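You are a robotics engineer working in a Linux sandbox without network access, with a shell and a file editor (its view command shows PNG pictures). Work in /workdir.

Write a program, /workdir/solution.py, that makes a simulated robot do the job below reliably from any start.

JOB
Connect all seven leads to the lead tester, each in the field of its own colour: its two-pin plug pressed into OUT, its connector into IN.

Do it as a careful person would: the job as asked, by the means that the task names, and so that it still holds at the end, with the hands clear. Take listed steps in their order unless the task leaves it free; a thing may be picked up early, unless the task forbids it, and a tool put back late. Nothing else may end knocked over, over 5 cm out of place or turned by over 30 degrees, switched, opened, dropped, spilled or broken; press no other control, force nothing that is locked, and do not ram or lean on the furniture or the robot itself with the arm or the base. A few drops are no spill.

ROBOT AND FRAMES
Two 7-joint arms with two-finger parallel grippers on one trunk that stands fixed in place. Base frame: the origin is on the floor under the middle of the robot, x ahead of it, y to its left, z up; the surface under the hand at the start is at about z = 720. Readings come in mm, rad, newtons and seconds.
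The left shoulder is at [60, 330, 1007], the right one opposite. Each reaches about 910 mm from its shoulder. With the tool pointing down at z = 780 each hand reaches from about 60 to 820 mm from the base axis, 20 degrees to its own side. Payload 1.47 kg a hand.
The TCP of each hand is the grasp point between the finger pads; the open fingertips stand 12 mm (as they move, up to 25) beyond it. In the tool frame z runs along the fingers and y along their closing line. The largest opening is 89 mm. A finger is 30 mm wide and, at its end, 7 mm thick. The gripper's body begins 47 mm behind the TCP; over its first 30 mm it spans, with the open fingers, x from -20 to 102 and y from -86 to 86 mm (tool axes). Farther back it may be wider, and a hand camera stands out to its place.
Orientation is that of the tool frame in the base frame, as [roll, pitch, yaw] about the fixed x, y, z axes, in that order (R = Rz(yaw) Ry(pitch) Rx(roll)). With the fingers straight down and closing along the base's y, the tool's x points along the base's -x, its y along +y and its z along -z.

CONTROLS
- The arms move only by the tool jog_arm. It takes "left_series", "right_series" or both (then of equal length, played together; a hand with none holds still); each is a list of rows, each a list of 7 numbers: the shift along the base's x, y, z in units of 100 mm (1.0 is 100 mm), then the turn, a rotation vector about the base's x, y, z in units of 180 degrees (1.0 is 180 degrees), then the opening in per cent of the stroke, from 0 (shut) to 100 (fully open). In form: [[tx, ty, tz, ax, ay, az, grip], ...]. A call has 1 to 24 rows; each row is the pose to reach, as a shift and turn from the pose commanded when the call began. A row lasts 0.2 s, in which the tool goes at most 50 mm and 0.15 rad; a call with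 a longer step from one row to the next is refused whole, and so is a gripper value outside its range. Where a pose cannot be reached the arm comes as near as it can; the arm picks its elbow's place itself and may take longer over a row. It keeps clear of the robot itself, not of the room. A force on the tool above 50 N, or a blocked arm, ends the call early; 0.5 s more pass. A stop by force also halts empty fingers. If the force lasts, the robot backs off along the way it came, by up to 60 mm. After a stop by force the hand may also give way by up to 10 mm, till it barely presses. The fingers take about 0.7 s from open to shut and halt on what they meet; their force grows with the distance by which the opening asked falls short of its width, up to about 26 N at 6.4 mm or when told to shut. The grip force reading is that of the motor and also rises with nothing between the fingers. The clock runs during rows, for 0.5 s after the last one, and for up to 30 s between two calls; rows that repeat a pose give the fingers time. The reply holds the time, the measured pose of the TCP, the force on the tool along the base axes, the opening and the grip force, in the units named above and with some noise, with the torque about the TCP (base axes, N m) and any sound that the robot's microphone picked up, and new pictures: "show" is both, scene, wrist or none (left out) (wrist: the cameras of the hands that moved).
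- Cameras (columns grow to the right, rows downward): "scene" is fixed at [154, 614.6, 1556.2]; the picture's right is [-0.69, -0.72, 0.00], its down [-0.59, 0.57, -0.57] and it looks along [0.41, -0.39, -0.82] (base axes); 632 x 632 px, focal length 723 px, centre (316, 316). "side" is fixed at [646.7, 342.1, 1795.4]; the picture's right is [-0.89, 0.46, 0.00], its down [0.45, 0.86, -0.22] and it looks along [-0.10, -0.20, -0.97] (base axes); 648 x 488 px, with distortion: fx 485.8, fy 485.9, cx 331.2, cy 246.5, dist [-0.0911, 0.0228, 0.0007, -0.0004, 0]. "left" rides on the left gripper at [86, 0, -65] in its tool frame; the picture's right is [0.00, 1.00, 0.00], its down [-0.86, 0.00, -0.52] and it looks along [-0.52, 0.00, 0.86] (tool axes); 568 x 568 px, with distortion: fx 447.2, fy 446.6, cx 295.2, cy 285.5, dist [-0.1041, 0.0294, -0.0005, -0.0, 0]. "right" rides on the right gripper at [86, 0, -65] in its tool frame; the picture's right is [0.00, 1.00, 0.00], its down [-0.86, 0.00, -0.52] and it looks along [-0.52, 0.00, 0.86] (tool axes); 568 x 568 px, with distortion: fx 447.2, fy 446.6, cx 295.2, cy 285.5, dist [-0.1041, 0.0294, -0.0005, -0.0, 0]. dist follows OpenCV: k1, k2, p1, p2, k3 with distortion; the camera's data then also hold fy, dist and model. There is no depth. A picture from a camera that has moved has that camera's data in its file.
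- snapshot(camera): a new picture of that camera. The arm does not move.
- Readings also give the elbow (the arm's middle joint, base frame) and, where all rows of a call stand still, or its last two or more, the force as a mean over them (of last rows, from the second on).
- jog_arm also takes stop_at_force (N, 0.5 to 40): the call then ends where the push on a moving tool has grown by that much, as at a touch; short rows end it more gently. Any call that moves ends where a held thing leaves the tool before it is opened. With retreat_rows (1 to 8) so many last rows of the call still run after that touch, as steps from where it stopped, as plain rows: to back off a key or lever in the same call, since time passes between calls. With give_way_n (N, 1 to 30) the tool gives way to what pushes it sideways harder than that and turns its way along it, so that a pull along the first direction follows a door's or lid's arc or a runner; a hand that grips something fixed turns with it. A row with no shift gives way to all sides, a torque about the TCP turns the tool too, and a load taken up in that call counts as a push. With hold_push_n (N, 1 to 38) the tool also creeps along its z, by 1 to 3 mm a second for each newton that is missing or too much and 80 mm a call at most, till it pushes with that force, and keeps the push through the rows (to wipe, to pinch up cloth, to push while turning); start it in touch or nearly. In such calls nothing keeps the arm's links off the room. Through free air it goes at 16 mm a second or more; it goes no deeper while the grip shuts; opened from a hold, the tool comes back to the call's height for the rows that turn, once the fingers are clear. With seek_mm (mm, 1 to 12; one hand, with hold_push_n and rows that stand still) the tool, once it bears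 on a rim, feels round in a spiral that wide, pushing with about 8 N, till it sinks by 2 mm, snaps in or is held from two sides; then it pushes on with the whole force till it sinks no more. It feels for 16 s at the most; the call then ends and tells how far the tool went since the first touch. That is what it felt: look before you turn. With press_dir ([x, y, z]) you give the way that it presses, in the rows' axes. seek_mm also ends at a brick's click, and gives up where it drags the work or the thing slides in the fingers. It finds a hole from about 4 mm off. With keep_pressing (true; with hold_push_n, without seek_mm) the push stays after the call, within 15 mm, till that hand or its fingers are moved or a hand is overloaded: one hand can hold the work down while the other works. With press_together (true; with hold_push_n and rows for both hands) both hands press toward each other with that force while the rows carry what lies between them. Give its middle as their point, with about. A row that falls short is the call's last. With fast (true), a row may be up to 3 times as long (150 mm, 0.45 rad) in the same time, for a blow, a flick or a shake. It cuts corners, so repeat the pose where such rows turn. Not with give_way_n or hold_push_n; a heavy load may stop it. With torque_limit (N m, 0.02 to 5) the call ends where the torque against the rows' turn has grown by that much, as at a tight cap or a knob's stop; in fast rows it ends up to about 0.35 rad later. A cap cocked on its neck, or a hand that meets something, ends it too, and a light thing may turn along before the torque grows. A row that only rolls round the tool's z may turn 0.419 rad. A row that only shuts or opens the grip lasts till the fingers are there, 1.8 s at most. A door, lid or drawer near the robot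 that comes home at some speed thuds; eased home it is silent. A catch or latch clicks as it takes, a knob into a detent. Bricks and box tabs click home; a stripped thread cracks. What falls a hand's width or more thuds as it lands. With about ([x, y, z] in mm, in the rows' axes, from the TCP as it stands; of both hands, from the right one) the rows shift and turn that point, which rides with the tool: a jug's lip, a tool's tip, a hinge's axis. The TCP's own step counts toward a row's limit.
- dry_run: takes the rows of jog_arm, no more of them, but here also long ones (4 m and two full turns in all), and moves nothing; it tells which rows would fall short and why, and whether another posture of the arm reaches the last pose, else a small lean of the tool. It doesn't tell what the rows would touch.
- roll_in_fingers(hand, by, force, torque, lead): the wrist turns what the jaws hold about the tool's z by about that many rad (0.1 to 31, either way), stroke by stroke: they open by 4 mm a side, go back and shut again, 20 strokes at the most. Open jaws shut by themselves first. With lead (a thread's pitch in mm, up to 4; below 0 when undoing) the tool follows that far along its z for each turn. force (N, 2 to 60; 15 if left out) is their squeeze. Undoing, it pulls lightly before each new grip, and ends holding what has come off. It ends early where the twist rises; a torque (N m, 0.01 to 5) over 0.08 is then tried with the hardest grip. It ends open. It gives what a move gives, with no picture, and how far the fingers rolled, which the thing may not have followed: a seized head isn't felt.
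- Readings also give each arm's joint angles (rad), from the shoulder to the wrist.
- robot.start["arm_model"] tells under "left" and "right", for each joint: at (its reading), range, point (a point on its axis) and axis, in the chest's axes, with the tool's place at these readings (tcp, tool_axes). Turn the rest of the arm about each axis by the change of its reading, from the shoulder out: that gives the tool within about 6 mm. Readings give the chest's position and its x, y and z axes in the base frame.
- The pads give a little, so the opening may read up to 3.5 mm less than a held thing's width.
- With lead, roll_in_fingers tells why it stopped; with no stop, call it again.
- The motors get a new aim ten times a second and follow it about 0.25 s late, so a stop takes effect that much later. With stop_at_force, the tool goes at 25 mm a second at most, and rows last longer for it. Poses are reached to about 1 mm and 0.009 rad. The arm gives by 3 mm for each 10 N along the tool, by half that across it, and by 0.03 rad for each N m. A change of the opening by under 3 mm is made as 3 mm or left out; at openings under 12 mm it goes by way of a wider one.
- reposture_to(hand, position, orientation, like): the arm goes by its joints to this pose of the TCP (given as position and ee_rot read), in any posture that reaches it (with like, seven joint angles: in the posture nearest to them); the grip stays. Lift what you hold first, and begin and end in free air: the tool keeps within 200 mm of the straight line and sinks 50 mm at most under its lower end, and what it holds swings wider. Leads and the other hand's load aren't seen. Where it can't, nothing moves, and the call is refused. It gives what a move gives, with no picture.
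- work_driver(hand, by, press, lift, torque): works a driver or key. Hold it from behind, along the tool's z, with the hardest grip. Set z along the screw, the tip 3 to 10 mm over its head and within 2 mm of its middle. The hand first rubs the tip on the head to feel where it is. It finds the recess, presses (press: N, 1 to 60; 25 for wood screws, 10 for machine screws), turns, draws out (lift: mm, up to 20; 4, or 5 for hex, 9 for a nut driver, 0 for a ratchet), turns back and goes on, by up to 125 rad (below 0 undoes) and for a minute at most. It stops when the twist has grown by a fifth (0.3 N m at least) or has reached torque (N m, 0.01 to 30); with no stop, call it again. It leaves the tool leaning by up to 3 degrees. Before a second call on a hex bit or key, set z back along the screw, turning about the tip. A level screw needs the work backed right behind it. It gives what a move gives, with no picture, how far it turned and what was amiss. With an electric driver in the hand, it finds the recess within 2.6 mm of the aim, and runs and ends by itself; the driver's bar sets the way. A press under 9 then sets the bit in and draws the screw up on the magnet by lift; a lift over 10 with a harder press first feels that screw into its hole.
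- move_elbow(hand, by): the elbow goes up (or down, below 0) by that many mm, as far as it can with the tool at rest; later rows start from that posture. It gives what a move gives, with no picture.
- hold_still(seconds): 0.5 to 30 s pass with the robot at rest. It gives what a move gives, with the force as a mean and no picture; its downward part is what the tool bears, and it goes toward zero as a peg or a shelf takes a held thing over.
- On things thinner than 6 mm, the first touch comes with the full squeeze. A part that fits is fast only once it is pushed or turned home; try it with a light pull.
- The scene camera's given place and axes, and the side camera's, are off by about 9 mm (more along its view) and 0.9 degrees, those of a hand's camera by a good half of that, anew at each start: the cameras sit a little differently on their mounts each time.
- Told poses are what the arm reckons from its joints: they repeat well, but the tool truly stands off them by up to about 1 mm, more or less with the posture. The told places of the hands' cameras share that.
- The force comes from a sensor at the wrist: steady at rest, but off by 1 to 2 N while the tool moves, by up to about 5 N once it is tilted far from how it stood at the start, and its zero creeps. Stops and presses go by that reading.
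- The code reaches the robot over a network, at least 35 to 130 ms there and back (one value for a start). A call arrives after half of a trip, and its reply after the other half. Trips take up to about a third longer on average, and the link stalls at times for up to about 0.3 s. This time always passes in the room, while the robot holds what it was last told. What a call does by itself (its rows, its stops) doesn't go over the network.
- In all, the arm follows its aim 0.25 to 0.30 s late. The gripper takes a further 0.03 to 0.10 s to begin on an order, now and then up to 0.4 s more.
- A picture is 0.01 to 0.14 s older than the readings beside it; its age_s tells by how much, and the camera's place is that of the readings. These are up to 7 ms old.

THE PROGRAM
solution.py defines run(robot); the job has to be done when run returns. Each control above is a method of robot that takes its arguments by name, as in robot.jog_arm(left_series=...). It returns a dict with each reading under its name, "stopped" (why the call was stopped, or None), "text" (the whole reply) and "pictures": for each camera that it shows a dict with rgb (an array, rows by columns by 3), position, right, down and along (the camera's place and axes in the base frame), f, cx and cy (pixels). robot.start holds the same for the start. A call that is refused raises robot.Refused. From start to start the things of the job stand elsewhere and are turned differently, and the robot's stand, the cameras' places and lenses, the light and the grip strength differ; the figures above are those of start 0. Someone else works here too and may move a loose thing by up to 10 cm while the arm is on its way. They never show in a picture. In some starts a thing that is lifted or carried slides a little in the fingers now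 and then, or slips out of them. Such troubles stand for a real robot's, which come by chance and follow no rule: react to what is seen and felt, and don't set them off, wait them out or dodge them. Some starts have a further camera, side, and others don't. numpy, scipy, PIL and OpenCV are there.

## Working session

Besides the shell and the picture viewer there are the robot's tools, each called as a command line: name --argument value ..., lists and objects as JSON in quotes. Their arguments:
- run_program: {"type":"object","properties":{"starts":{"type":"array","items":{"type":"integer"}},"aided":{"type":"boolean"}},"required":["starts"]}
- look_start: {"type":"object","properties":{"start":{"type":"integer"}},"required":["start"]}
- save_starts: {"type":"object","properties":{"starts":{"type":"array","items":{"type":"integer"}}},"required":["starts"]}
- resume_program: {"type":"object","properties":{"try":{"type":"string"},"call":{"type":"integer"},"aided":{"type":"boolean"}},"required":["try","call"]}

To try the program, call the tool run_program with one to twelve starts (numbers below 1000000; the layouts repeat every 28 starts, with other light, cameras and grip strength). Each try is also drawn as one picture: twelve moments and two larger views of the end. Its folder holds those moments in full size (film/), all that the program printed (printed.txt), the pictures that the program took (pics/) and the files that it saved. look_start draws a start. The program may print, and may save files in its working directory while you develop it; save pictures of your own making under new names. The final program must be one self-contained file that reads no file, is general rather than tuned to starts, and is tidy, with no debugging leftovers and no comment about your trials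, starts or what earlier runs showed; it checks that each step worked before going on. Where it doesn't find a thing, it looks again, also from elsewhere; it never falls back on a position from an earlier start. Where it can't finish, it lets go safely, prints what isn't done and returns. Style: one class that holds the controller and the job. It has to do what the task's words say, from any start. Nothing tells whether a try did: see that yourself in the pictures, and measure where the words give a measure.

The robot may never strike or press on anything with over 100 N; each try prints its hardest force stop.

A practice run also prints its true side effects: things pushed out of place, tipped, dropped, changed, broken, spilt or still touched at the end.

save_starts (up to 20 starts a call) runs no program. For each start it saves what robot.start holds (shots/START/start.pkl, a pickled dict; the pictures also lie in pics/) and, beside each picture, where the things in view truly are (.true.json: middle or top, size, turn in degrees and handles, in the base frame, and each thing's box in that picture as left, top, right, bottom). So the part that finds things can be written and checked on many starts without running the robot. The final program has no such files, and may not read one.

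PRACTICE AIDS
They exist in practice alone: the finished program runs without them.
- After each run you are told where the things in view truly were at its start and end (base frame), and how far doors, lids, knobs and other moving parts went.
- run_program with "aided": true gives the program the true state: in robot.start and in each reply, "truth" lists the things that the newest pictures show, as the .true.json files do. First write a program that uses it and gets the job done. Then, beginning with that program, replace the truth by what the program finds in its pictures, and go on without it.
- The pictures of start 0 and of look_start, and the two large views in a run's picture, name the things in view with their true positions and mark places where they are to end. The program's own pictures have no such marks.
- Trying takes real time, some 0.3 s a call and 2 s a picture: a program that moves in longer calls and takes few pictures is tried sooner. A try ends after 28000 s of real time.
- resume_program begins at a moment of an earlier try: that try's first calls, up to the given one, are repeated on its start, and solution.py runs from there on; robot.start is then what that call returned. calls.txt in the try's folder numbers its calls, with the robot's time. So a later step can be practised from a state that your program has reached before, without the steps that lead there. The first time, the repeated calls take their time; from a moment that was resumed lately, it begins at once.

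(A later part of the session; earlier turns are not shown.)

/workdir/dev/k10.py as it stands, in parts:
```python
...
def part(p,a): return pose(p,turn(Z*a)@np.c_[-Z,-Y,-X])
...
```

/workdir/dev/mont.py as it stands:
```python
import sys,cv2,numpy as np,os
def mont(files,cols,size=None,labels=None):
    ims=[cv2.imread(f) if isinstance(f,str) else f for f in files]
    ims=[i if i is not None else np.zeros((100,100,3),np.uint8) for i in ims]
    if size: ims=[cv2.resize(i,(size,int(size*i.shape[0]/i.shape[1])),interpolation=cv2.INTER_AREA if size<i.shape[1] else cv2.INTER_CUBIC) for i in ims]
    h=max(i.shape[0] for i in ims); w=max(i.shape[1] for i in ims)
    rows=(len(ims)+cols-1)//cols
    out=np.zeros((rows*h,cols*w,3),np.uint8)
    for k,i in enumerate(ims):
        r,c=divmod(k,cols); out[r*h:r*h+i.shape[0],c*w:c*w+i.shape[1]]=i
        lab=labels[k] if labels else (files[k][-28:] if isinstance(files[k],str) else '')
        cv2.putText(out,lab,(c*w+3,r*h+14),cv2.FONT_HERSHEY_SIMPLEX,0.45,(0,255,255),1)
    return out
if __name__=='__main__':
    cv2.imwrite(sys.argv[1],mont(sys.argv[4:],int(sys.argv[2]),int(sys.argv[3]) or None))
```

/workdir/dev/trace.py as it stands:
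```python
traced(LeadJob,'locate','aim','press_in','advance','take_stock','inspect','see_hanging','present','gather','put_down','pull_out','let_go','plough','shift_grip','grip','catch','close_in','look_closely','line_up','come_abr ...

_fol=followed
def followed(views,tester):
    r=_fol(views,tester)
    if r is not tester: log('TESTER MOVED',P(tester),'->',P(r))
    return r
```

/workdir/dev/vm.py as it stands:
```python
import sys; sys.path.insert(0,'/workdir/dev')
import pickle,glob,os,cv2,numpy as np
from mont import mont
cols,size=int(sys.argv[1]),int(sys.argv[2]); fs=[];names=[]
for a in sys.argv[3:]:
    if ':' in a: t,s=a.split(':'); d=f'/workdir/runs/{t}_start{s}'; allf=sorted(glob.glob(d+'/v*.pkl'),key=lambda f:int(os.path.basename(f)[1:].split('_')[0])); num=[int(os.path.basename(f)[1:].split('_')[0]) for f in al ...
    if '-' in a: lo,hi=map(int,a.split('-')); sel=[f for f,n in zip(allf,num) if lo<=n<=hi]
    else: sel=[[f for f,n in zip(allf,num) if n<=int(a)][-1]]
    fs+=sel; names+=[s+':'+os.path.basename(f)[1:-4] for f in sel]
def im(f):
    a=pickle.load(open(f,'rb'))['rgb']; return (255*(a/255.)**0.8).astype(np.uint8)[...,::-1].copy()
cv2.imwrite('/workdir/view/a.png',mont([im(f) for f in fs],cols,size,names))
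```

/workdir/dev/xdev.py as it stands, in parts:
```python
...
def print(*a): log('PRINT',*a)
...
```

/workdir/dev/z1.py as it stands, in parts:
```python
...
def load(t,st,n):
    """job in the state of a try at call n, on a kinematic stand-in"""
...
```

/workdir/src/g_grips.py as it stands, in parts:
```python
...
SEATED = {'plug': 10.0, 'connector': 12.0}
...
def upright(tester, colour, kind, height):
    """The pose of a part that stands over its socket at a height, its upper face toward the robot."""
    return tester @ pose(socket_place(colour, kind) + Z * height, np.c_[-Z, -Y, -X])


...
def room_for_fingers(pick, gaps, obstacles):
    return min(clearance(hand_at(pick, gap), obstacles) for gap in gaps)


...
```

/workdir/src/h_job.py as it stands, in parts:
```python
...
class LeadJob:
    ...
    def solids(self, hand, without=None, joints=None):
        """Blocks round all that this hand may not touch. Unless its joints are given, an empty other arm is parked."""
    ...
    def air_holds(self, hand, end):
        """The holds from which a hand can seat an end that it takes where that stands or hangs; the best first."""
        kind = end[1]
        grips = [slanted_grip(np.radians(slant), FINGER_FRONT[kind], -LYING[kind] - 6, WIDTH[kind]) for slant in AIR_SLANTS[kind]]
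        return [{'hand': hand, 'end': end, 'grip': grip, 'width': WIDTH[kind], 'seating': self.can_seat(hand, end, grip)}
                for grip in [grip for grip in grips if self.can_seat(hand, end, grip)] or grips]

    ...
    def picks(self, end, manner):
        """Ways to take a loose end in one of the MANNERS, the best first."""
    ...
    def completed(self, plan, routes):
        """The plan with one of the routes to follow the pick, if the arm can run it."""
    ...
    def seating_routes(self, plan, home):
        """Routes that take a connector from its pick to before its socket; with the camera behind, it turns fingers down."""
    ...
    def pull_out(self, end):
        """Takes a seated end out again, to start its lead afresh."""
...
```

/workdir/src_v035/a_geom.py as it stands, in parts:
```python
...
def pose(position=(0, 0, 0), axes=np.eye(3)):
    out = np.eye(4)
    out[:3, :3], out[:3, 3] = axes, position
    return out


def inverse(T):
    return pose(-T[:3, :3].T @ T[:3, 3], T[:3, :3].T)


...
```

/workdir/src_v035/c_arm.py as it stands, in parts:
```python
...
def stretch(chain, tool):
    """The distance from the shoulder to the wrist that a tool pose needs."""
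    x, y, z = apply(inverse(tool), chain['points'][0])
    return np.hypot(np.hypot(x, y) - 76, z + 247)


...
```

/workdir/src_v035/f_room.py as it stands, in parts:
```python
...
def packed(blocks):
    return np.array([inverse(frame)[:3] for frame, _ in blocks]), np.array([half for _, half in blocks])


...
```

View /workdir/view/a.png

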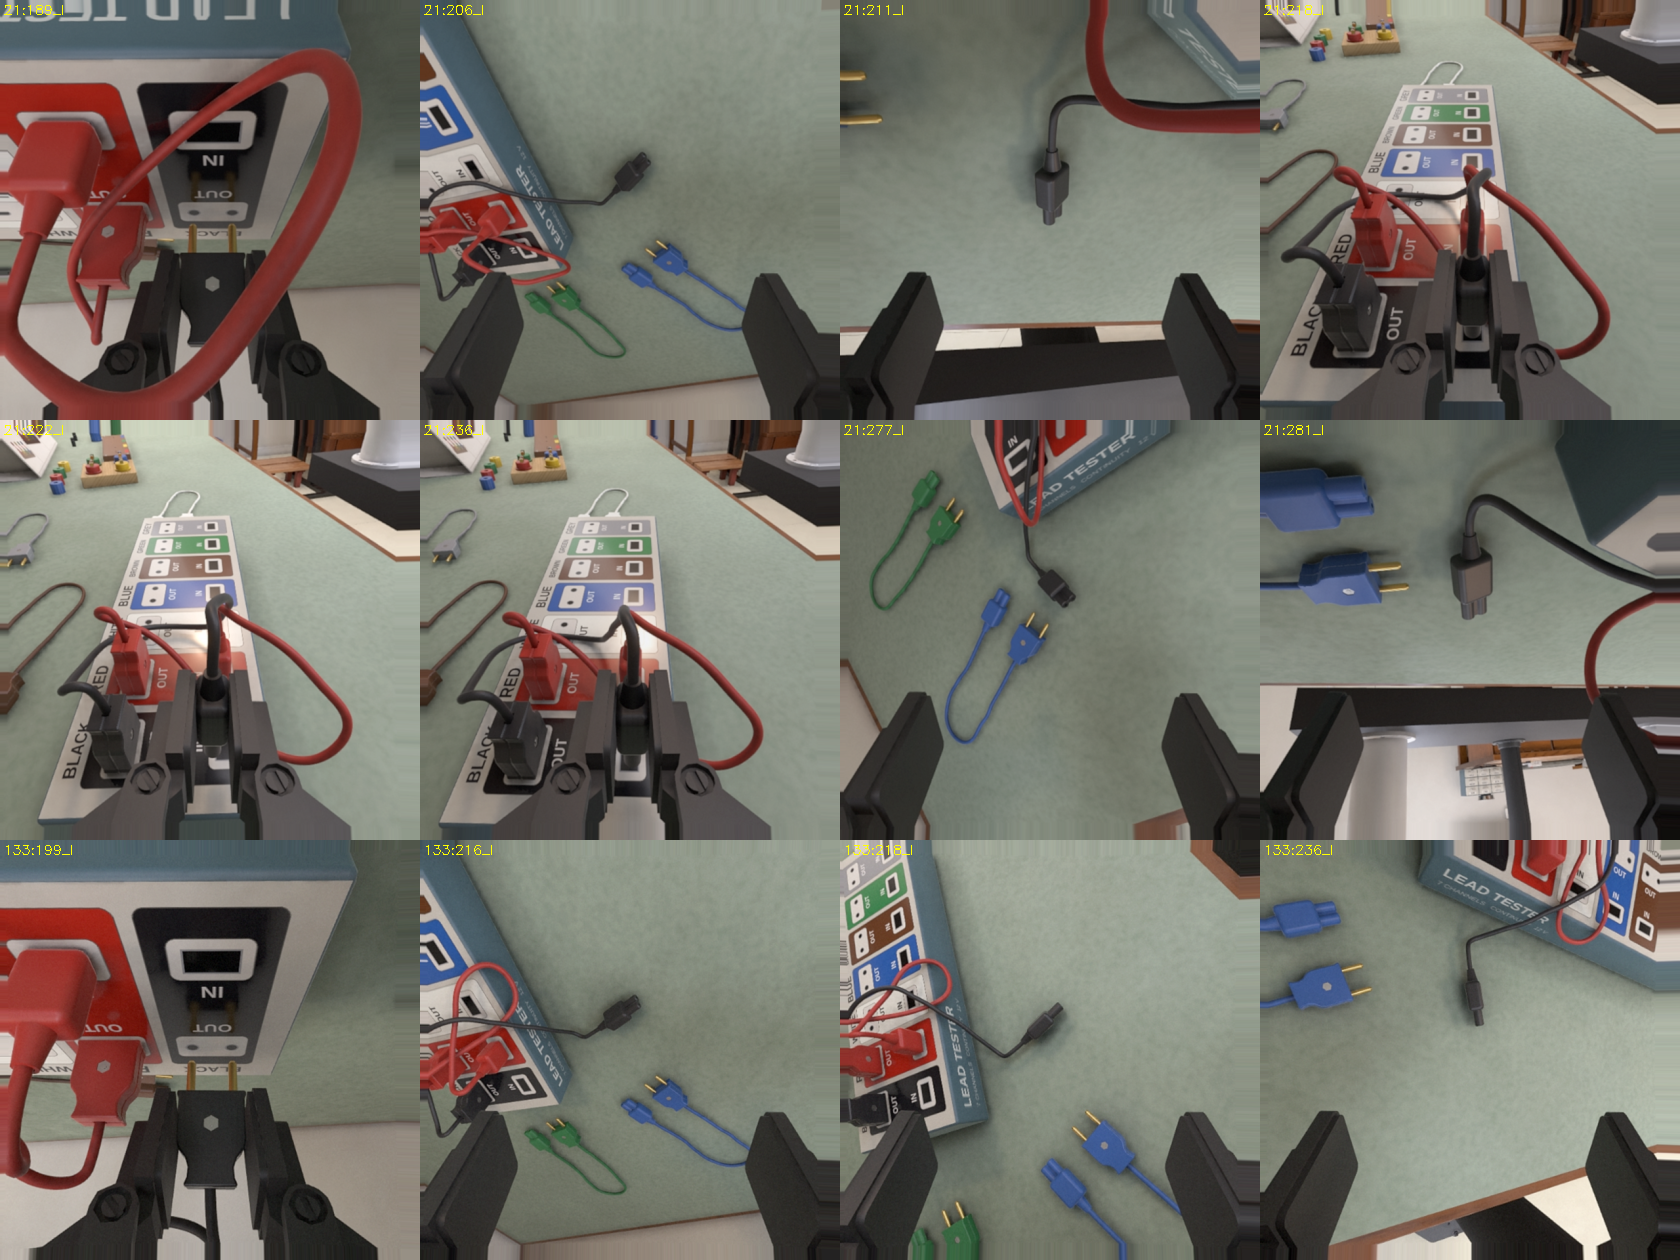

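```bash
cd /workdir; python dev/vm.py 3 568 037:21 218 222 249 037:49 205 037:77 206 037:105 222; for s in 49 77 105 329; do python dev/sg.py 037 $s 0 400 | grep -n "line_up left" | tail -1 | cut -c1-330; grep -a "black" runs/037_start$s/printed.txt | tail -2 | cut -c1-200; done; cat dev/xdev.py | head -120
```

```text
44:>line_up left 207LOOKl P[685,232,785] y76 t0 C[630,246,811] y-105 t2 inhand l [-1 0 0]; 208l(634,260,821) 209l(635,262,800) «the left tool went since the first touch: [0.6, 1.5, -11.3] heard: snap row 2 (left hand): it sank and bears again, or is held fro» 210l(636,263,800)g22.9 211l(649,312,823) 212l(609,311,981) 213l(609,31
47:>line_up left 206LOOKl P[685,232,785] y76 t0 C[631,247,809] y-106 t2 inhand l [ 1 -2 0]; 207l(638,269,820) 208l(636,270,799) «the left tool went since the first touch: [-0.9, 1.1, -14.4] heard: snap row 2 (left hand): it sank and bears again, or is held fr» 209l(638,269,799)g22.8 210l(649,321,813) 211l(610,321,981) 212l(611,3
49:>line_up left 223LOOKl P[685,232,785] y76 t0 C[629,244,809] y-104 t1 inhand l [-1 0 0]; 224l(635,260,822) 225l(635,262,796) «the left tool went since the first touch: [0.7, 1.3, -13.3] heard: snap row 2 (left hand): it sank and bears again, or is held fro» 226l(635,262,796)F-2,0,3g22.8 227l(649,313,808) 228l(610,315,979) 229l
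46:>line_up left 220LOOKl P[685,232,785] y76 t0 C[631,248,805] y-105 t1 inhand l [ 2 -1 0]; 221l(636,263,820)F-3,0,-3 222l(635,262,802)F-4,0,-1 «the left tool went since the first touch: [-1.5, -1.3, -14.9] heard: snap row 2 (left hand): it sank and bears again, or is held f» 223l(636,261,802)F-2,0,-3g22.7 224l(648,313,818)F-3,0

import time,pickle,builtins,traceback,os
_log=open('log.txt','w')
np.set_printoptions(precision=1,suppress=True,linewidth=250)
def log(*a): builtins.print(*a,file=_log,flush=True)
def P(T): return f"{T[:3,3]} x={np.round(T[:3,0]*100).astype(int)} z={np.round(T[:3,2]*100).astype(int)}"
def brief(a):
    try: return brief0(a)
    except Exception: return '?'
def brief0(a):
    if isinstance(a,np.ndarray) and a.shape==(4,4): return '<'+P(a)+'>'
    if isinstance(a,dict):
        if 'maps' in a: return 's'
        if 'likeness' in a: return f"fit(like={a['likeness']:.2f} score={a['score']:.0f} {P(a['pose'])})"
        return 'view' if 'rgb' in a else a['hand']+str(a.get('end','')) if 'pick' not in a else 'plan('+a['hand']+' '+a['end'][1]+('' if a['seating'] else '~')+' pick '+P(a['pick'])+' grip '+P(a['grip'])+f" w={a['width']} cost={a['cost']:.1f}"+(' place '+str(a['place']) if 'place' in a else '')+')'
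    if isinstance(a,(list,tuple)):
        if len(a) and isinstance(a[0],dict) and 'rgb' in a[0]: return f'{len(a)}views'
        if len(a) and isinstance(a[0],tuple) and len(a[0])==3 and isinstance(a[0][0],list): return 'legs'
        return '('+','.join(map(brief,a))+')'
    if isinstance(a,float): return f'{a:.2f}'
    if isinstance(a,np.ndarray) and a.size>20: return 'array'
    return str(a)
class Spy:
    def __init__(s,robot,n=0): s.r=robot; s.n=n; s.start=robot.start; s.Refused=robot.Refused; s.truth={}; s.t0=time.time()
    def __getattr__(s,name):
        def call(**kw):
            t=time.time(); s.n+=1
            try: r=getattr(s.r,name)(**kw)
            except s.r.Refused as e: log(f'#{s.n} {name} REFUSED {e}'); raise
            if r.get('truth'): s.truth={x['name']:x for x in r['truth']}
            h=kw.get('hand') or ('left' if 'left_series' in kw else 'right' if 'right_series' in kw else None)
            if name=='hold_still' and kw['seconds']>2: log(f"    #{s.n} hold t={r['time_s']:.0f} real={time.time()-t:.1f}")
            if h and name!='dry_run':
                extra=[l for l in r['text'].split('\n') if not l.startswith(('left','right','chest','time_s'))]
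                log(f"    #{s.n} {name[:3]} {h[0]} n={len(kw.get(h+'_series',[]))} t={r['time_s']:.0f} real={time.time()-t:.1f}/{time.time()-s.t0:.0f} p={r[h+'_position']} F={r[h+'_ft_force']} gap={r[h+'_finger_gap']} q={r[h+'_joint angles']}",*extra)
            return r
        return call
def traced(cls,*names):
    for name in names:
        def wrap(f,name=name):
            def g(s,*a,**k):
                log(f'>{name}',*map(brief,a)); t=time.time()
                try: r=f(s,*a,**k)
                except Setback as e: log(f'<{name} SETBACK {e}'); raise
                if r is not None: log(f'<{name}',brief(r),f'[{time.time()-t:.1f}s]')
                return r
            return g
        if hasattr(cls,name): setattr(cls,name,wrap(getattr(cls,name)))
_look=LeadJob.look
def look(s,hand):
    v=_look(s,hand); n=s.robot.n
    pickle.dump({**{k:v[k] for k in ('rgb','outside','told','pose','hand','tool','gap')},'truth':list(s.robot.truth.values()),'tester':s.tester,'white':s.whites.get(hand)},open(f'v{n:03d}_{hand[0]}.pkl','wb'))
    c=getattr(s,'_colour',None)
    log(f'    #{n} look {hand}',*[f"{k}:{t['centre']} yaw {t['yaw']} tilt {t.get('tilt')}" for k in ('plug','connector') for t in [s.robot.truth.get(f'{c} lead {k}')] if t],*[f"inhand {h[0]} {np.round(apply(inverse(s.held_part(h)),t['centre']))}" for h,o in s.held.items() for t in [s.robot.truth.get('%s lead %s'%o['end'])] if t])
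    return v
LeadJob.look=look
SKIP=('robot','now','chains','recent')
def keep(s): pickle.dump({k:v for k,v in vars(s).items() if k not in SKIP},open(f'state{s.robot.n:03d}.pkl','wb')); log(f'STATE {s.robot.n}')
_put=LeadJob.advance
def advance(s,colour):
    s._colour=colour; keep(s); return _put(s,colour)
LeadJob.advance=advance
_bf=best_fits
def best_fits(*a):
    r=_bf(*a); log('      fits',len(a[0]),a[4:],*[f['kind'][0]+brief(f) for f in r[:2]]); return r
_pol=polished
def polished(*a):
    r=_pol(*a); log('      polished',len(a[0]),P(r)); return r
exec(open('/workdir/dev/trace.py').read())
def resumed(robot,d,n):
    j=LeadJob(Spy(robot,n)); vars(j).update(pickle.load(open(f'/workdir/runs/{d}/state{n:03d}.pkl','rb')))
    j.recent={}; j.chains={h:arm_chain(pickle.load(open(f"/workdir/shots/{int(d.split('start')[1])%28}/start.pkl",'rb')) if 'arm_model' not in robot.start else robot.start,h) for h in HANDS}
    return j
def stock(j):
    log('tester',P(j.tester),{h:brief(m) for h,m in j.mounts.items()})
    for e,p in j.loose.items(): log(e,P(p))
def print(*a): log('PRINT',*a)
def scene(j,cam='scene'):
    r=j.robot.snapshot(camera=cam)['pictures'][cam]['rgb']; pickle.dump({'rgb':cv2.resize(r,(640,640))},open(f'v{j.robot.n:03d}_s.pkl','wb'))
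```

View /workdir/view/a.png

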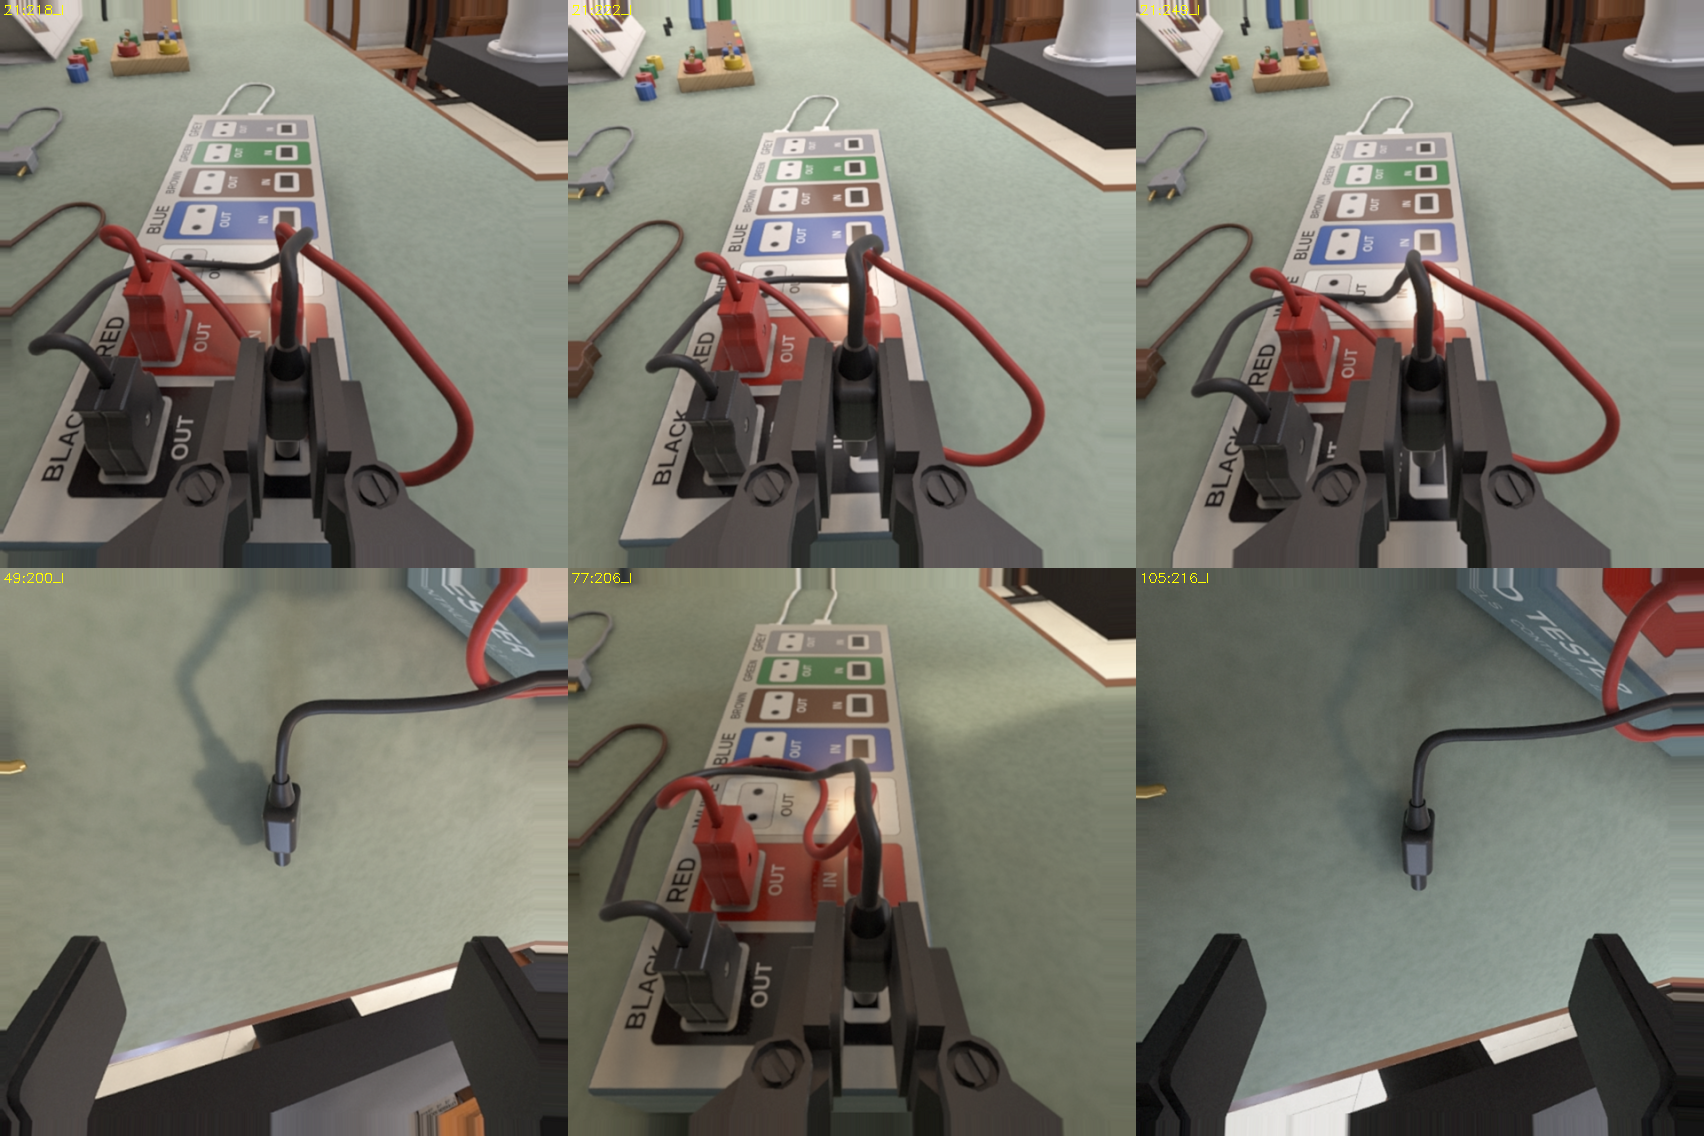

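```bash
cd /workdir; python - <<'E'
import sys; sys.path.insert(0,'dev')
import pickle,cv2,numpy as np
from mont import mont
ims=[];names=[]
for s,n,c in ((133,216,(270,235)),(133,218,(280,245)),(133,221,(290,260)),(133,236,(290,225)),(21,211,(290,255)),(21,281,(290,225))):
    a=pickle.load(open(f'runs/037_start{s}/v{n:03d}_l.pkl','rb'))['rgb']; a=(255*(a/255.)**0.6).astype(np.uint8)[...,::-1]
    ims.append(cv2.resize(a[c[1]-70:c[1]+70,c[0]-70:c[0]+70],(420,420),interpolation=cv2.INTER_CUBIC)); names.append(f'{s}:{n}')
cv2.imwrite('view/a.png',mont(ims,3,420,names))
E
cat dev/z1.py; cat /tmp/t4.py; cat src/a_hand.py
```

```text
exec(open('/workdir/dev/fake.py').read().split("if __name__")[0])
import re
def load(t,st,n):
    """job in the state of a try at call n, on a kinematic stand-in"""
    j=Dry(Fake(pickle.load(open(f'/workdir/shots/{st%28}/start.pkl','rb'))))
    vars(j).update(pickle.load(open(f'/workdir/runs/{t}_start{st}/state{n:03d}.pkl','rb'))); j.txt=''; j.offset=0
    for l in open(f'/workdir/runs/{t}_start{st}/log.txt'):
        m=re.match(r'\s+#(\d+) \w+ (\w) n=.*gap=(\S+) q=(\[.*?\])',l)
        if m and int(m[1])<=n:
            h='left' if m[2]=='l' else 'right'; j.robot.q[h]=np.array(eval(m[4])); j.robot.gap[h]=float(m[3])
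    for h,o in j.held.items(): j.robot.width[h]=o['width']
    j.now=j.robot.state(); return j
exec(open('/workdir/dev/fake.py').read().split("if __name__")[0])
S=pickle.load(open('/workdir/runs/036_start329/stock.pkl','rb'))
def mk(tester=None,colour='black'):
    j=Dry(Fake(pickle.load(open('/workdir/shots/21/start.pkl','rb')))); j.tester=S['tester'] if tester is None else tester; j.room=S['room']; j.tester_known=True
    j.seated={(c,k) for c in FIELDS[:FIELDS.index(colour)] for k in PIECES}|{(colour,'plug')}; j.txt=''; j.offset=0; return j
def lying(x,y,yaw,roll):
    p=rolled(flat_pose(x,y,0,np.radians(yaw)),roll); return shifted(p,Z*(TABLE-np.vstack(part_blocks('connector',p))[:,2].min()))
def one(a):
    global JOB
    yaw,roll=a; JOB=j=mk(); j.loose={('black','connector'):lying(493,235,yaw,roll)}; t=time.time()
    p=j.plan('black')
    if not p: return '   -   '
    j.take(p)
    for _ in range(1): j.attempt(j.advance,'black')
    return f"{'F' if p['width']>20 else 'E'}{np.degrees(np.arcsin(p['grip'][0,2])):.0f}{'b' if is_backward(p['grip']) else ' '}{'ok' if not j.free_ends('black') else 'XX'}{'T' if j.robot.trouble else ' '}"
if __name__=='__main__':
    from multiprocessing import Pool
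    rolls=(0,20,30,40,50,63,90,120,135,150); P=Pool(2)
    print('    ',*[f'{r:7d}' for r in rolls])
    for yaw in range(-180,180,30): print(f'{yaw:4d}',*P.map(one,[(yaw,r) for r in rolls]),flush=True)

# ---------------------------------------------------------------- the hand

def other(hand):
    return HANDS[1 - HANDS.index(hand)]


def tip_length(gap):
    """How far the fingertips stand beyond the TCP at an opening."""
    return 12.0 + np.sqrt(55.0 ** 2 - (gap / 2 - 9.0) ** 2) - 42.0


def box_corners(x0, x1, y0, y1, z0, z1):
    return np.array([(x, y, z) for x in (x0, x1) for y in (y0, y1) for z in (z0, z1)], float)


def finger_blocks(gap):
    """Convex blocks (tool frame) that hold the fingers and their links."""
    tip, half = tip_length(gap), gap / 2
    blocks = [box_corners(-15, 15, half, half + 7, tip - 45, tip),
              box_corners(-13, 13, half, half + 14, tip - 50, tip - 14),
              np.vstack([box_corners(-14, 14, half, half + 22, tip - 50, tip - 36),
                         box_corners(-14, 14, half, half + 42, tip - 66, tip - 56)])]
    return blocks + [block * (1, -1, 1) for block in blocks]


def box_edges(x0, x1, y0, y1, z0, z1, step):
    """Points along the edges of a box."""
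    corners = box_corners(x0, x1, y0, y1, z0, z1)
    return np.unique(np.vstack([np.linspace(a, b, int(np.abs(a - b).max() / step) + 2)
                                for a in corners for b in corners if (a < b).sum() == 1 and (a == b).sum() == 2]), axis=0)


@functools.lru_cache(None)
def hand_balls(gap):
    """Balls (x, y, z, radius; tool frame) that outline the hand at an opening, with a margin."""
    tip, half = tip_length(gap), gap / 2
    finger = [(box_edges(-15, 15, half, half + 7, tip - 14, tip, 11), 0),
              (box_edges(-13, 13, half, half + 14, tip - 36, tip - 14, 14), 1),
              (box_edges(-14, 14, half + 10, half + 22, tip - 48, tip - 36, 30), 2),
              (box_edges(-14, 14, 30, 53 + 0.75 * half + 4, tip - 72, tip - 58, 20), 3)]
    pieces = finger + [(points * (1, -1, 1), radius) for points, radius in finger] + [
        (box_edges(-20, 20, -52, 52, -75, -47, 22), 4), (box_edges(-38, 38, -45, 45, -185, -85, 35), 5),
        (box_edges(-55, -30, -25, 25, -118, -78, 26), 4), (box_edges(66, 108, -16, 16, -100, -60, 22), 6)]
    return np.vstack([np.c_[points, np.full(len(points), radius)] for points, radius in pieces])


def hand_at(tool, gap):
    balls = hand_balls(round(gap))
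    return np.c_[apply(tool, balls[:, :3]), balls[:, 3]]


def lowest(balls):
    return (balls[:, 2] - balls[:, 3]).min()


def facing(heading, lean=0.0):
    """Tool axes with the camera on the side of a heading and the fingers leaning that way."""
    return turn(Z * (heading - np.pi)) @ DOWN @ turn(Y * lean)


def looking_at(place, direction, reach, heading):
    """Tool pose whose camera sees a place along a direction, from reach mm away and clear of the fingers."""
    line = np.array([-np.sin(0.38), 0.0, np.cos(0.38)])
    axes = facing(heading)
    axis = np.cross(axes @ line, direction)
    axes = turn(unit(axis) * np.arcsin(np.linalg.norm(axis))) @ axes
    return pose(place - direction * reach - axes @ CAMERA, axes)
```

View /workdir/view/a.png

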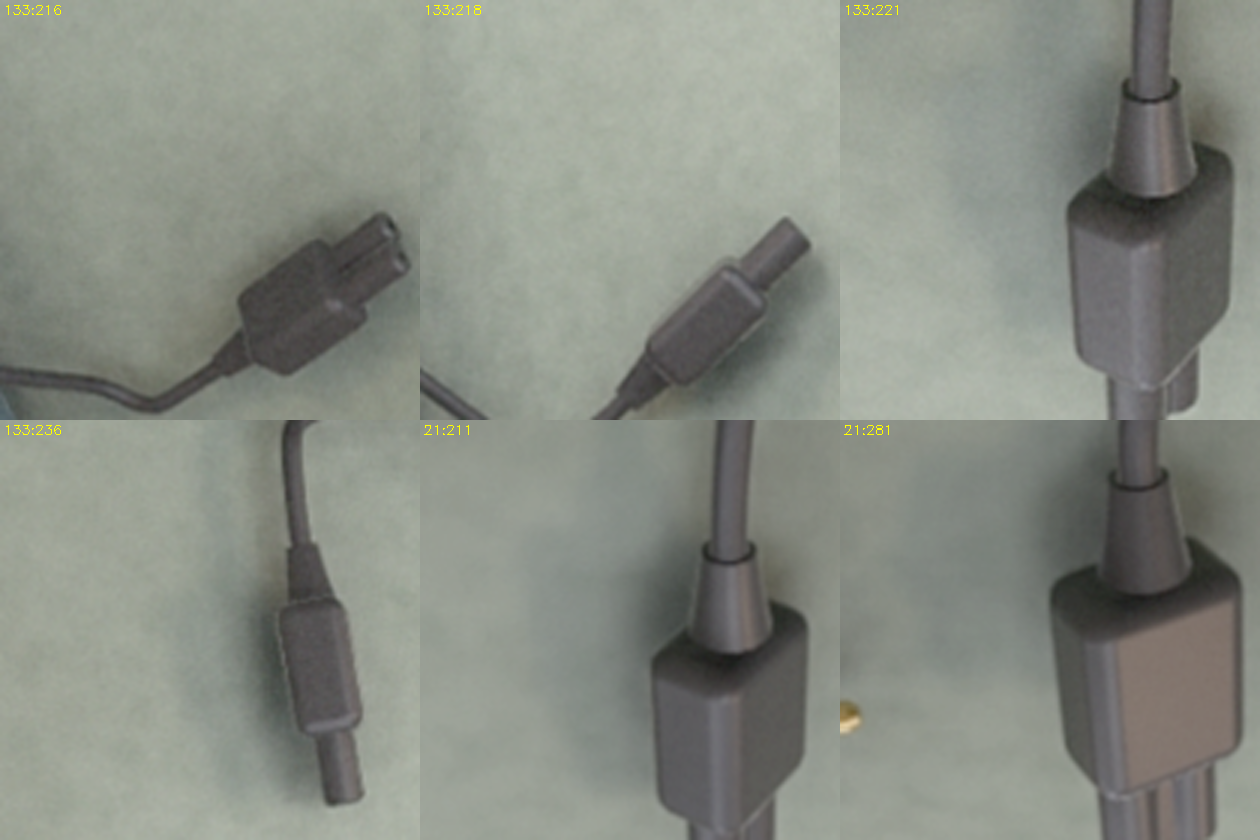

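```bash
cd /workdir; ls runs/037_start133/state*; cat > /tmp/t7.py <<'E'
exec(open('/workdir/dev/z1.py').read())
for st,n in ((133,218),(21,208),(49,197),(105,213)):
    ns=sorted(int(f[-7:-4]) for f in glob.glob(f'/workdir/runs/037_start{st}/state*.pkl'))
    for n in ns[::-1]:
        j=load('037',st,n)
        if ('black','plug') in j.seated and ('black','connector') in j.loose and not j.failed_picks: break
    JOB=j; end=('black','connector'); part=j.loose[end]; print(st,n,np.round(part[:3,3]),np.round(part[:3,0],2),np.round(part[:3,2],2))
    for m in ('seating','edgewise'):
        for p in j.picks(end,m)[:7]:
            rel=inverse(part)@p['pick']; home=upright(j.tester,*end,SEATED[end[1]])@p['grip']
            y=rel[:3,1]; roll=np.degrees(np.arctan2(abs(y[1]),abs(y[2])))
            print('   ',m,p['hand'],'cost %.1f'%p['cost'],'roll %.0f'%roll,np.round(p['grip'][:3,3],1),'slant %.0f'%np.degrees(np.arcsin(p['grip'][0,2])),'room %.1f'%room_for_fingers(home,[p['width']],packed(j.solids(p['hand'],end))), bool(j.completed(p,j.seating_routes(p,home))))
j=load('037',133,240); JOB=j
end=('black','plug'); hand='left'
for hold in j.air_holds(hand,end):
    home=upright(j.tester,*end,SEATED[end[1]])@hold['grip']; way=[home@pose(-b*Z) for b in (110,15)]
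    print(hold['seating'],stretch(j.chains[hand],home),[round(room_for_fingers(w,[40],packed(j.solids(hand))),1) for w in way],[round(room_for_fingers(w,[40],packed(j.solids(hand,end))),1) for w in way])
E
timeout 500 python /tmp/t7.py; sed -n 1,80p dev/fake.py
```

```text
runs/037_start133/state038.pkl
runs/037_start133/state056.pkl
runs/037_start133/state078.pkl
runs/037_start133/state107.pkl
runs/037_start133/state130.pkl
runs/037_start133/state138.pkl
runs/037_start133/state157.pkl
runs/037_start133/state166.pkl
runs/037_start133/state187.pkl
runs/037_start133/state207.pkl
runs/037_start133/state218.pkl
runs/037_start133/state224.pkl
runs/037_start133/state240.pkl
runs/037_start133/state251.pkl
runs/037_start133/state262.pkl
runs/037_start133/state273.pkl
runs/037_start133/state285.pkl
133 218 [514. 238. 732.] [-1.  -0.2  0. ] [-0.1  0.9 -0.4]
    edgewise left cost 6.5 roll 25 [ -9.4 -17.    0. ] slant 12 room 1.5 True
    edgewise left cost 6.7 roll 0 [ -9.4 -26.    0. ] slant 12 room 1.5 True
    edgewise left cost 6.7 roll 12 [ -9.4 -22.    0. ] slant 12 room 1.5 True
21 328 [544. 298. 734.] [-0.9 -0.3  0.3] [ 0.4 -0.4  0.8]
49 197 [501. 238. 735.] [-0.9 -0.4 -0.3] [-0.2  0.9 -0.4]
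    edgewise left cost 0.3 roll 0 [-16.5 -16.6   0. ] slant 28 room 3.5 True
    edgewise left cost 0.6 roll 0 [-14.1 -16.1   0. ] slant 20 room 3.5 True
    edgewise left cost 1.9 roll 12 [-16.5 -15.6   0. ] slant 28 room 3.5 True
    edgewise left cost 2.1 roll 12 [-14.1 -15.1   0. ] slant 20 room 3.5 True
    edgewise left cost 2.4 roll 0 [ -9.4 -18.    0. ] slant 12 room 1.5 True
    edgewise left cost 2.4 roll 12 [ -9.4 -14.    0. ] slant 12 room 1.5 True
    edgewise left cost 3.8 roll 12 [-16.5 -19.6   0. ] slant 28 room 3.5 True
105 213 [503. 233. 735.] [-0.9 -0.4 -0.3] [-0.2  0.9 -0.4]
    edgewise left cost 0.6 roll 0 [-14.1 -16.1   0. ] slant 20 room 3.5 True
    edgewise left cost 0.8 roll 0 [-16.5 -17.6   0. ] slant 28 room 3.5 True
    edgewise left cost 1.9 roll 12 [-16.5 -15.6   0. ] slant 28 room 3.5 True
    edgewise left cost 2.1 roll 12 [-14.1 -15.1   0. ] slant 20 room 3.5 True
    edgewise left cost 2.9 roll 0 [ -9.4 -19.    0. ] slant 12 room 1.5 True
    edgewise left cost 2.9 roll 12 [ -9.4 -15.    0. ] slant 12 room 1.5 True
    edgewise left cost 4.1 roll 12 [-14.1 -19.1   0. ] slant 20 room 3.5 True
True 402.4094219744498 [np.float64(48.9), np.float64(3.0)] [np.float64(48.9), np.float64(3.0)]
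True 417.8070373142471 [np.float64(54.2), np.float64(2.5)] [np.float64(54.2), np.float64(2.5)]
True 438.5630325424951 [np.float64(59.9), np.float64(1.5)] [np.float64(59.9), np.float64(1.5)]
True 475.5982199912394 [np.float64(67.3), np.float64(-0.9)] [np.float64(67.3), np.float64(-0.9)]
True 518.8490368627928 [np.float64(73.7), np.float64(-1.0)] [np.float64(73.7), np.float64(-1.0)]
"""Kinematic stand-in for the robot, with perception replaced by known poses."""
import sys; sys.path.insert(0,'/workdir/dev')
import os,pickle,glob,time,traceback
for f in sorted(glob.glob('/workdir/src/[a-m]*.py')): exec(compile(open(f).read(),f,'exec'))
np.set_printoptions(precision=1,suppress=True,linewidth=200)
class Fake:
    class Refused(Exception): pass
    def __init__(s,start):
        s.start=start; s.ch={h:arm_chain(start,h) for h in HANDS}; s.q={h:PARKED.copy() for h in HANDS}; s.gap={h:OPEN for h in HANDS}
        s.width={h:0 for h in HANDS}; s.start=dict(start,**s.state()); s.n=0; s.trouble=[]
    def state(s,text=''):
        r={'stopped':None,'text':text,'time_s':0}
        for h in HANDS:
            T=arm_at(s.ch[h],s.q[h])[0]
            r.update({h+'_position':T[:3,3],h+'_ee_rot':Rotation.from_matrix(T[:3,:3]).as_euler('xyz'),h+'_joint angles':s.q[h].tolist(),h+'_finger_gap':s.gap[h],h+'_ft_force':[0,0,0]})
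        return r
    def jog_arm(s,**k):
        s.n+=1
        for h in HANDS:
            T=arm_at(s.ch[h],s.q[h])[0]
            for r in k.get(h+'_series',[]):
                r=np.array(r); g=pose(T[:3,3]+r[:3]*100,turn(r[3:6]*np.pi)@T[:3,:3])
                s.q[h],at,_=follow(s.ch[h],s.q[h],g); s.gap[h]=r[6]*OPEN/100 if r[6] else s.width[h]
                if not is_near(at,g,3,0.03): s.trouble.append((s.n,h,g[:3,3].round(),s.q[h].round(2).tolist())); break
        return s.state('heard: snap')
    def reposture_to(s,hand,position,orientation,like):
        s.n+=1; s.q[hand]=np.array(like); return s.state()
    def move_elbow(s,hand,by):
        q=posture_near(s.ch[hand],SWIVELS[0],arm_at(s.ch[hand],s.q[hand])[0])
        if q is not None: s.q[hand]=q
        return s.state()
    def hold_still(s,seconds): return s.state()
class Dry(LeadJob):
    kinked=set(); rng=np.random.default_rng(int(os.environ.get('S',0)))
    def look(s,hand): return {'hand':hand}
    def aim(s,plan):
        s.visit(plan['hand'],way_in(plan['pick'],70),plan['legs']); s.loose.pop(plan['end']); return plan['pick']
    def grip(s,hold): s.kinked=s.kinked|{hold['end']}; s.robot.width[hold['hand']]=hold['width']; LeadJob.grip(s,hold); s.txt+=f" {hold['hand'][0].upper()}{hold['end'][1][0]}{'' if hold['seating'] else '~'}"
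    def sights(s,*a,**k): return []
    def wait_till_still(s,hand): pass
    def look_closely(s,colour,place): s.loose[s.last[0]]=s.last[1]
    def set_down(s,hand):
        h=s.held[hand]; p=s.tool(hand)@inverse(h['grip']); s.last=(h['end'],flat_pose(p[0,3],p[1,3],TABLE+LYING[h['end'][1]],yaw_of(p))); s.txt+=f" lay{p[:2,3].round().astype(int)}{np.degrees(yaw_of(p)):.0f}"; LeadJob.set_down(s,hand)
    def glide(s,hand,t):
        LeadJob.glide(s,hand,t); s.txt+=(f' g{hand[0]}{len(t)}')*bool(t)*bool(os.environ.get('F'))
    def present(s,*a): s.txt+=' p'; return LeadJob.present(s,*a)
    def catch(s,hand):
        r=s.rng; k=np.radians(r.uniform(*eval(os.environ.get('K','(25,58)'))) if mate_of(s.held[other(hand)]['end']) in s.kinked or os.environ.get('K') else r.uniform(0,10)); a=r.uniform(0,7)
        s.kink=turn(np.array([np.cos(a),np.sin(a),0])*k); s.off=r.normal(0,1,3)*(20,30,15); s.offset=r.uniform(-1.57,1.57) if k>0.2 else s.offset; s.txt+=f' ^{np.degrees(k):.0f}'*bool(k>0.2); LeadJob.catch(s,hand)
    def locate(s,colour):
        s.txt+=' loc'
        for k,(e,g) in enumerate(zip(s.free_ends(colour),(0,150))):
            p=s.guesses.get(colour,np.array([400,0,0])); s.loose[e]=flat_pose(p[0],p[1]-np.sign(p[1])*-g,TABLE+LYING[e[1]],np.pi-2*k)
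    def put_down(s,hand): s.txt+=' down'+hand[0].upper(); LeadJob.put_down(s,hand)
    def pull_out(s,end): s.txt+=' pull'; LeadJob.pull_out(s,end)
    def attempt(s,step,*a):
        WHY.clear()
        try: step(*a)
        except Setback as e:
            s.txt+=f' [{e}]'+''.join('\n     '+w[:190] for w in [w for w in WHY if w!="ok"][-V:][:V])+'\n'*bool(V); return False
        return True
V=int(os.environ.get('V',0))
def polished(s,k,p): return p
def followed(v,t): return t
def best_fits(*a):
    s=JOB; A=[h for h in s.held][0]; T=s.tool(A); p=T@inverse(s.held[A]['grip']); d=unit(-p[:3,0]*(1,1,0))
    W=turn(Z*np.arctan2(d[1],d[0]))
    return [{'likeness':1,'pose':pose(T[:3,3]+W@((60,0,-310)+s.off+s.rng.normal(0,5,3)),W@turn(Z*(s.offset+s.rng.normal(0,0.13)))@s.kink@np.c_[-Z,Y,X])}]
def dry(d,n):
    st=pickle.load(open(f"/workdir/shots/{int(d.split('start')[1])%28}/start.pkl",'rb'))
    j=Dry(Fake(st)); S=pickle.load(open(f'/workdir/runs/{d}/state{n:03d}.pkl','rb'))
    for k in ('tester','room','loose','tester_known'): setattr(j,k,S[k])
    j.offset=0; return j
def play(j,offsets=(0,0.7,-0.7,0.3)):
    global JOB; JOB=j; out=[]
    for i,c in enumerate(FIELDS):
        j.offset=offsets[i%len(offsets)]; j.txt=c; t=time.time()
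        j.connect(c)
        if j.free_ends(c): j.txt+=' FAILED'; j.seated|={(c,k) for k in PIECES}
        if j.robot.trouble: j.txt+=f' TROUBLE {j.robot.trouble[0]}'; j.robot.trouble=[]
```

```bash
cd /workdir; sed -n 80,140p dev/fake.py; sed -n 60,193p src/c_arm.py
```

```text
        if j.robot.trouble: j.txt+=f' TROUBLE {j.robot.trouble[0]}'; j.robot.trouble=[]
        out.append(j.txt+(f' {time.time()-t:.0f}s' if time.time()-t>6 else ''))
    return ' | '.join(out)
exec(open('/workdir/dev/why.py').read())
if __name__=='__main__':
    for d,n in (('016_start0',36),('016_start1',37),('016_start2',37),('016_start3',37)): print(d,play(dry(d,n)))

def between(start, target, share):
    return pose(start[:3, 3] + (target - start)[:3, 3] * share, turn(turn_vector(target @ inverse(start)) * share) @ start[:3, :3])


def steps(start, targets, step=45.0, swing=0.14):
    """Poses along straight lines from the start through the targets, at most step mm and swing rad apart."""
    return [at[0] for at in joint_steps([start], [[target] for target in targets], step, swing)]


def joint_steps(starts, stages, step=45.0, swing=0.14):
    """The same for tools that move together; each stage has a target for each of them."""
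    path = []
    for targets in stages:
        count = max(step_count(*ends, step, swing) for ends in zip(starts, targets))
        path += [[between(*ends, k / count) for ends in zip(starts, targets)] for k in range(1, count + 1)]
        starts = targets
    return path


def link_balls(points, axes):
    """Balls (x, y, z, radius) that hold the arm's links, from the places and axes of its joints."""
    wrist = points[4]
    forearm, knuckle = wrist + axes[4] * ((points[3] - wrist) @ axes[4]), points[6] + axes[6] * ((wrist - points[6]) @ axes[6])
    places = [np.linspace(points[0], points[2], 5), np.linspace(forearm, wrist, 7), np.linspace(knuckle, points[6], 3)]
    places += [middle + np.outer((-1, 1), axis) * 50 for middle, axis in
               ((points[2], axes[3]), (points[3], axes[3]), (forearm, axes[3]), (wrist, axes[5] * 0.8))]
    return np.c_[np.vstack(places), [65] * 5 + [55] * 7 + [50] * 3 + [58] * 6 + [52] * 2]


def arm_balls(chain, joints, gap):
    tool, *links = arm_at(chain, joints)
    return np.vstack([hand_at(tool, gap), link_balls(*links)])


def arm_blocks(chain, joints, gap):
    """Blocks round an arm and its hand."""
    tool, points, axes = arm_at(chain, joints)
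    half = 58 + 0.4 * gap
    return [block(tool, -20, 20, -gap / 2 - 25, gap / 2 + 25, -47, 27), block(tool, -55, 112, -half, half, -190, -40),
            *(block(pose(ball[:3]), *np.tile((-0.9 * ball[3], 0.9 * ball[3]), 3)) for ball in link_balls(points, axes))]


def posture_near(chain, joints, goal):
    """Joints that put the tool at a pose, found from a starting posture; None where that fails."""
    endless = dict(chain, range=chain['range'] * np.array([1, 1, 1, 1, 1, 1, 9])[:, None])
    at = arm_at(chain, joints)[0]
    for aim in steps(at, [goal], 150, 0.4) + [goal]:
        joints, at, _ = follow(endless, joints, aim)
    joints = np.append(joints[:6], (joints[6] + np.pi) % (2 * np.pi) - np.pi)
    return joints if has_arrived(chain, joints, at, goal) else None


def gliding(chain, joints, target, gap, obstacles):
    """Small steps of the joints to a posture, with the tool on or near a straight line; None where the arm would touch."""
    start, goal = arm_at(chain, joints)[0], arm_at(chain, target)[0]
    count = int(max(np.abs(target - joints).max() / 0.35, distance(start, goal)[0] / 60)) + 1
    for straight in (True, False):
        postures = [joints]
        for done in range(count):
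            aim, posture = between(start, goal, (done + 1) / count), postures[-1] + (target - postures[-1]) / (count - done)
            posture = follow(chain, posture, aim)[0] if straight else posture
            if (not is_near(arm_at(chain, posture)[0], aim, 20 + gap, 0.6) or np.abs(posture - postures[-1]).max() > 0.6
                    or clearance(arm_balls(chain, posture, gap), obstacles) < 0):
                break
            postures.append(posture)
        else:
            return postures[1:]
    return None


def has_arrived(chain, joints, at, goal):
    """Is the tool at its goal, with some travel left in every joint and a bend in the elbow?"""
    low, high = chain['range'].T
    return (np.abs(at - goal)[:3].max() < 1.5 and np.abs(at - goal)[:3, :3].max() < 0.01
            and (joints > low + 0.05).all() and (joints < high - 0.05).all() and joints[3] > 0.65)


def rehearse(chain, joints, legs):
    """The joints after some legs, each (targets, opening, obstacles); None where the arm can't follow or would touch."""
    at = arm_at(chain, joints)[0]
    for targets, gap, obstacles in legs:
        for goal in steps(at, targets):
            before, most = joints, 0.1 + np.dot(distance(at, goal), (1 / 120, 2.5))
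            joints, at, links = follow(chain, joints, goal)
            if (not has_arrived(chain, joints, at, goal) or np.abs(joints - before)[::2].max() > min(most, 0.5)
                    or clearance(np.vstack([hand_at(goal, gap), link_balls(*links)]), obstacles) < 0):
                return None
    return joints


def passage(chain, joints, seed, legs):
    """The postures through which the arm glides to the first pose of some legs, and its joints after the legs; or None.

    It arrives in a posture like the seed. With no seed it takes no postures, and just follows the tool there."""
    targets, gap, obstacles = legs[0]
    start = joints if seed is None else posture_near(chain, seed, targets[0])
    last = None if start is None else rehearse(chain, start, legs)
    postures = [] if last is None or seed is None else gliding(chain, joints, start, gap, obstacles)
    return None if last is None or postures is None else (postures, last)


def rehearse_together(chains, joints, stages, obstacles):
    """Rehearses stages for both arms at once, each with an end in its hand; they have to keep clear of each other."""
    joints = list(joints)

    def others(k):
        return obstacles + arm_blocks(chains[1 - k], joints[1 - k], 28)

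    halves = [eased(others(k), arm_balls(chains[k], joints[k], 28))[1] for k in (0, 1)]
    for goals in joint_steps([arm_at(*arm)[0] for arm in zip(chains, joints)], stages, *GENTLE):
        for k in (0, 1):
            joints[k] = rehearse(chains[k], joints[k], [([goals[k]], 28, (packed(others(k))[0], halves[k]))])
            if joints[k] is None:
                return None
    return joints


def raised(chain, tool, gap):
    """The pose over a tool pose from which the hand can travel above everything on the table."""
    return in_reach(chain, shifted(tool, Z * max(TRAVEL_HEIGHT - lowest(hand_at(tool, gap)), 0)))


def stretch(chain, tool):
    """The distance from the shoulder to the wrist that a tool pose needs."""
    x, y, z = apply(inverse(tool), chain['points'][0])
    return np.hypot(np.hypot(x, y) - 76, z + 247)


def in_reach(chain, tool):
    """A pose, drawn toward the shoulder as far as the arm's length asks."""
    inward = unit((chain['points'][0] - tool[:3, 3]) * (1, 1, 0))
    nearer = (shifted(tool, way * inward) for way in range(0, 500, 10))
    return next((near for near in nearer if stretch(chain, near) <= 625), tool)
```

```bash
cd /workdir; cat > /tmp/t8.py <<'E'
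exec(open('/workdir/dev/z1.py').read())
j=load('037',133,240); JOB=j; j.txt=''
WHY.clear()
try: j.pull_out(('black','plug'))
except Setback as e: print(e)
for w in WHY[-25:]: print(w[:220])
E
timeout 500 python /tmp/t8.py
```

```text
the hands cannot get at it
ok
ok
leg0.3 reach [595. 253. 914.] q=[0.44, 0.07, -0.29, 2.29, 0.04, 0.36, -3.03] err=0.0
ok
glide [0.4, 0.2, -0.3, 1.8, 0.1, 1.1, -2.8] -> [-0.2, 0.2, 0.2, 2.5, -0.7, -0.3, -2.7]
ok
glide [0.4, 0.2, -0.3, 1.8, 0.1, 1.1, -2.8] -> [-0.2, 0.2, 0.2, 2.5, -0.7, -0.3, -2.7]
leg0.1 reach [610. 250. 877.] q=[-0.25, 0.23, 0.31, 2.46, -0.31, -0.27, -3.04] err=0.1
ok
glide [0.4, 0.2, -0.3, 1.8, 0.1, 1.1, -2.8] -> [0.5, 0.2, -0.6, 2.3, -1.3, -0.4, -2.1]
ok
glide [0.4, 0.2, -0.3, 1.8, 0.1, 1.1, -2.8] -> [-0.6, 0.2, 0.7, 2.5, 0.0, -0.2, 2.9]
ok
glide [0.4, 0.2, -0.3, 1.8, 0.1, 1.1, -2.8] -> [0.3, 0.2, -0.4, 2.4, -1.1, -0.3, -2.2]
ok
glide [0.4, 0.2, -0.3, 1.8, 0.1, 1.1, -2.8] -> [0.6, 0.3, -0.8, 2.3, -1.3, -0.4, -2.0]
ok
glide [0.4, 0.2, -0.3, 1.8, 0.1, 1.1, -2.8] -> [-0.1, 0.2, 0.0, 2.4, -0.9, -0.3, -2.5]
```

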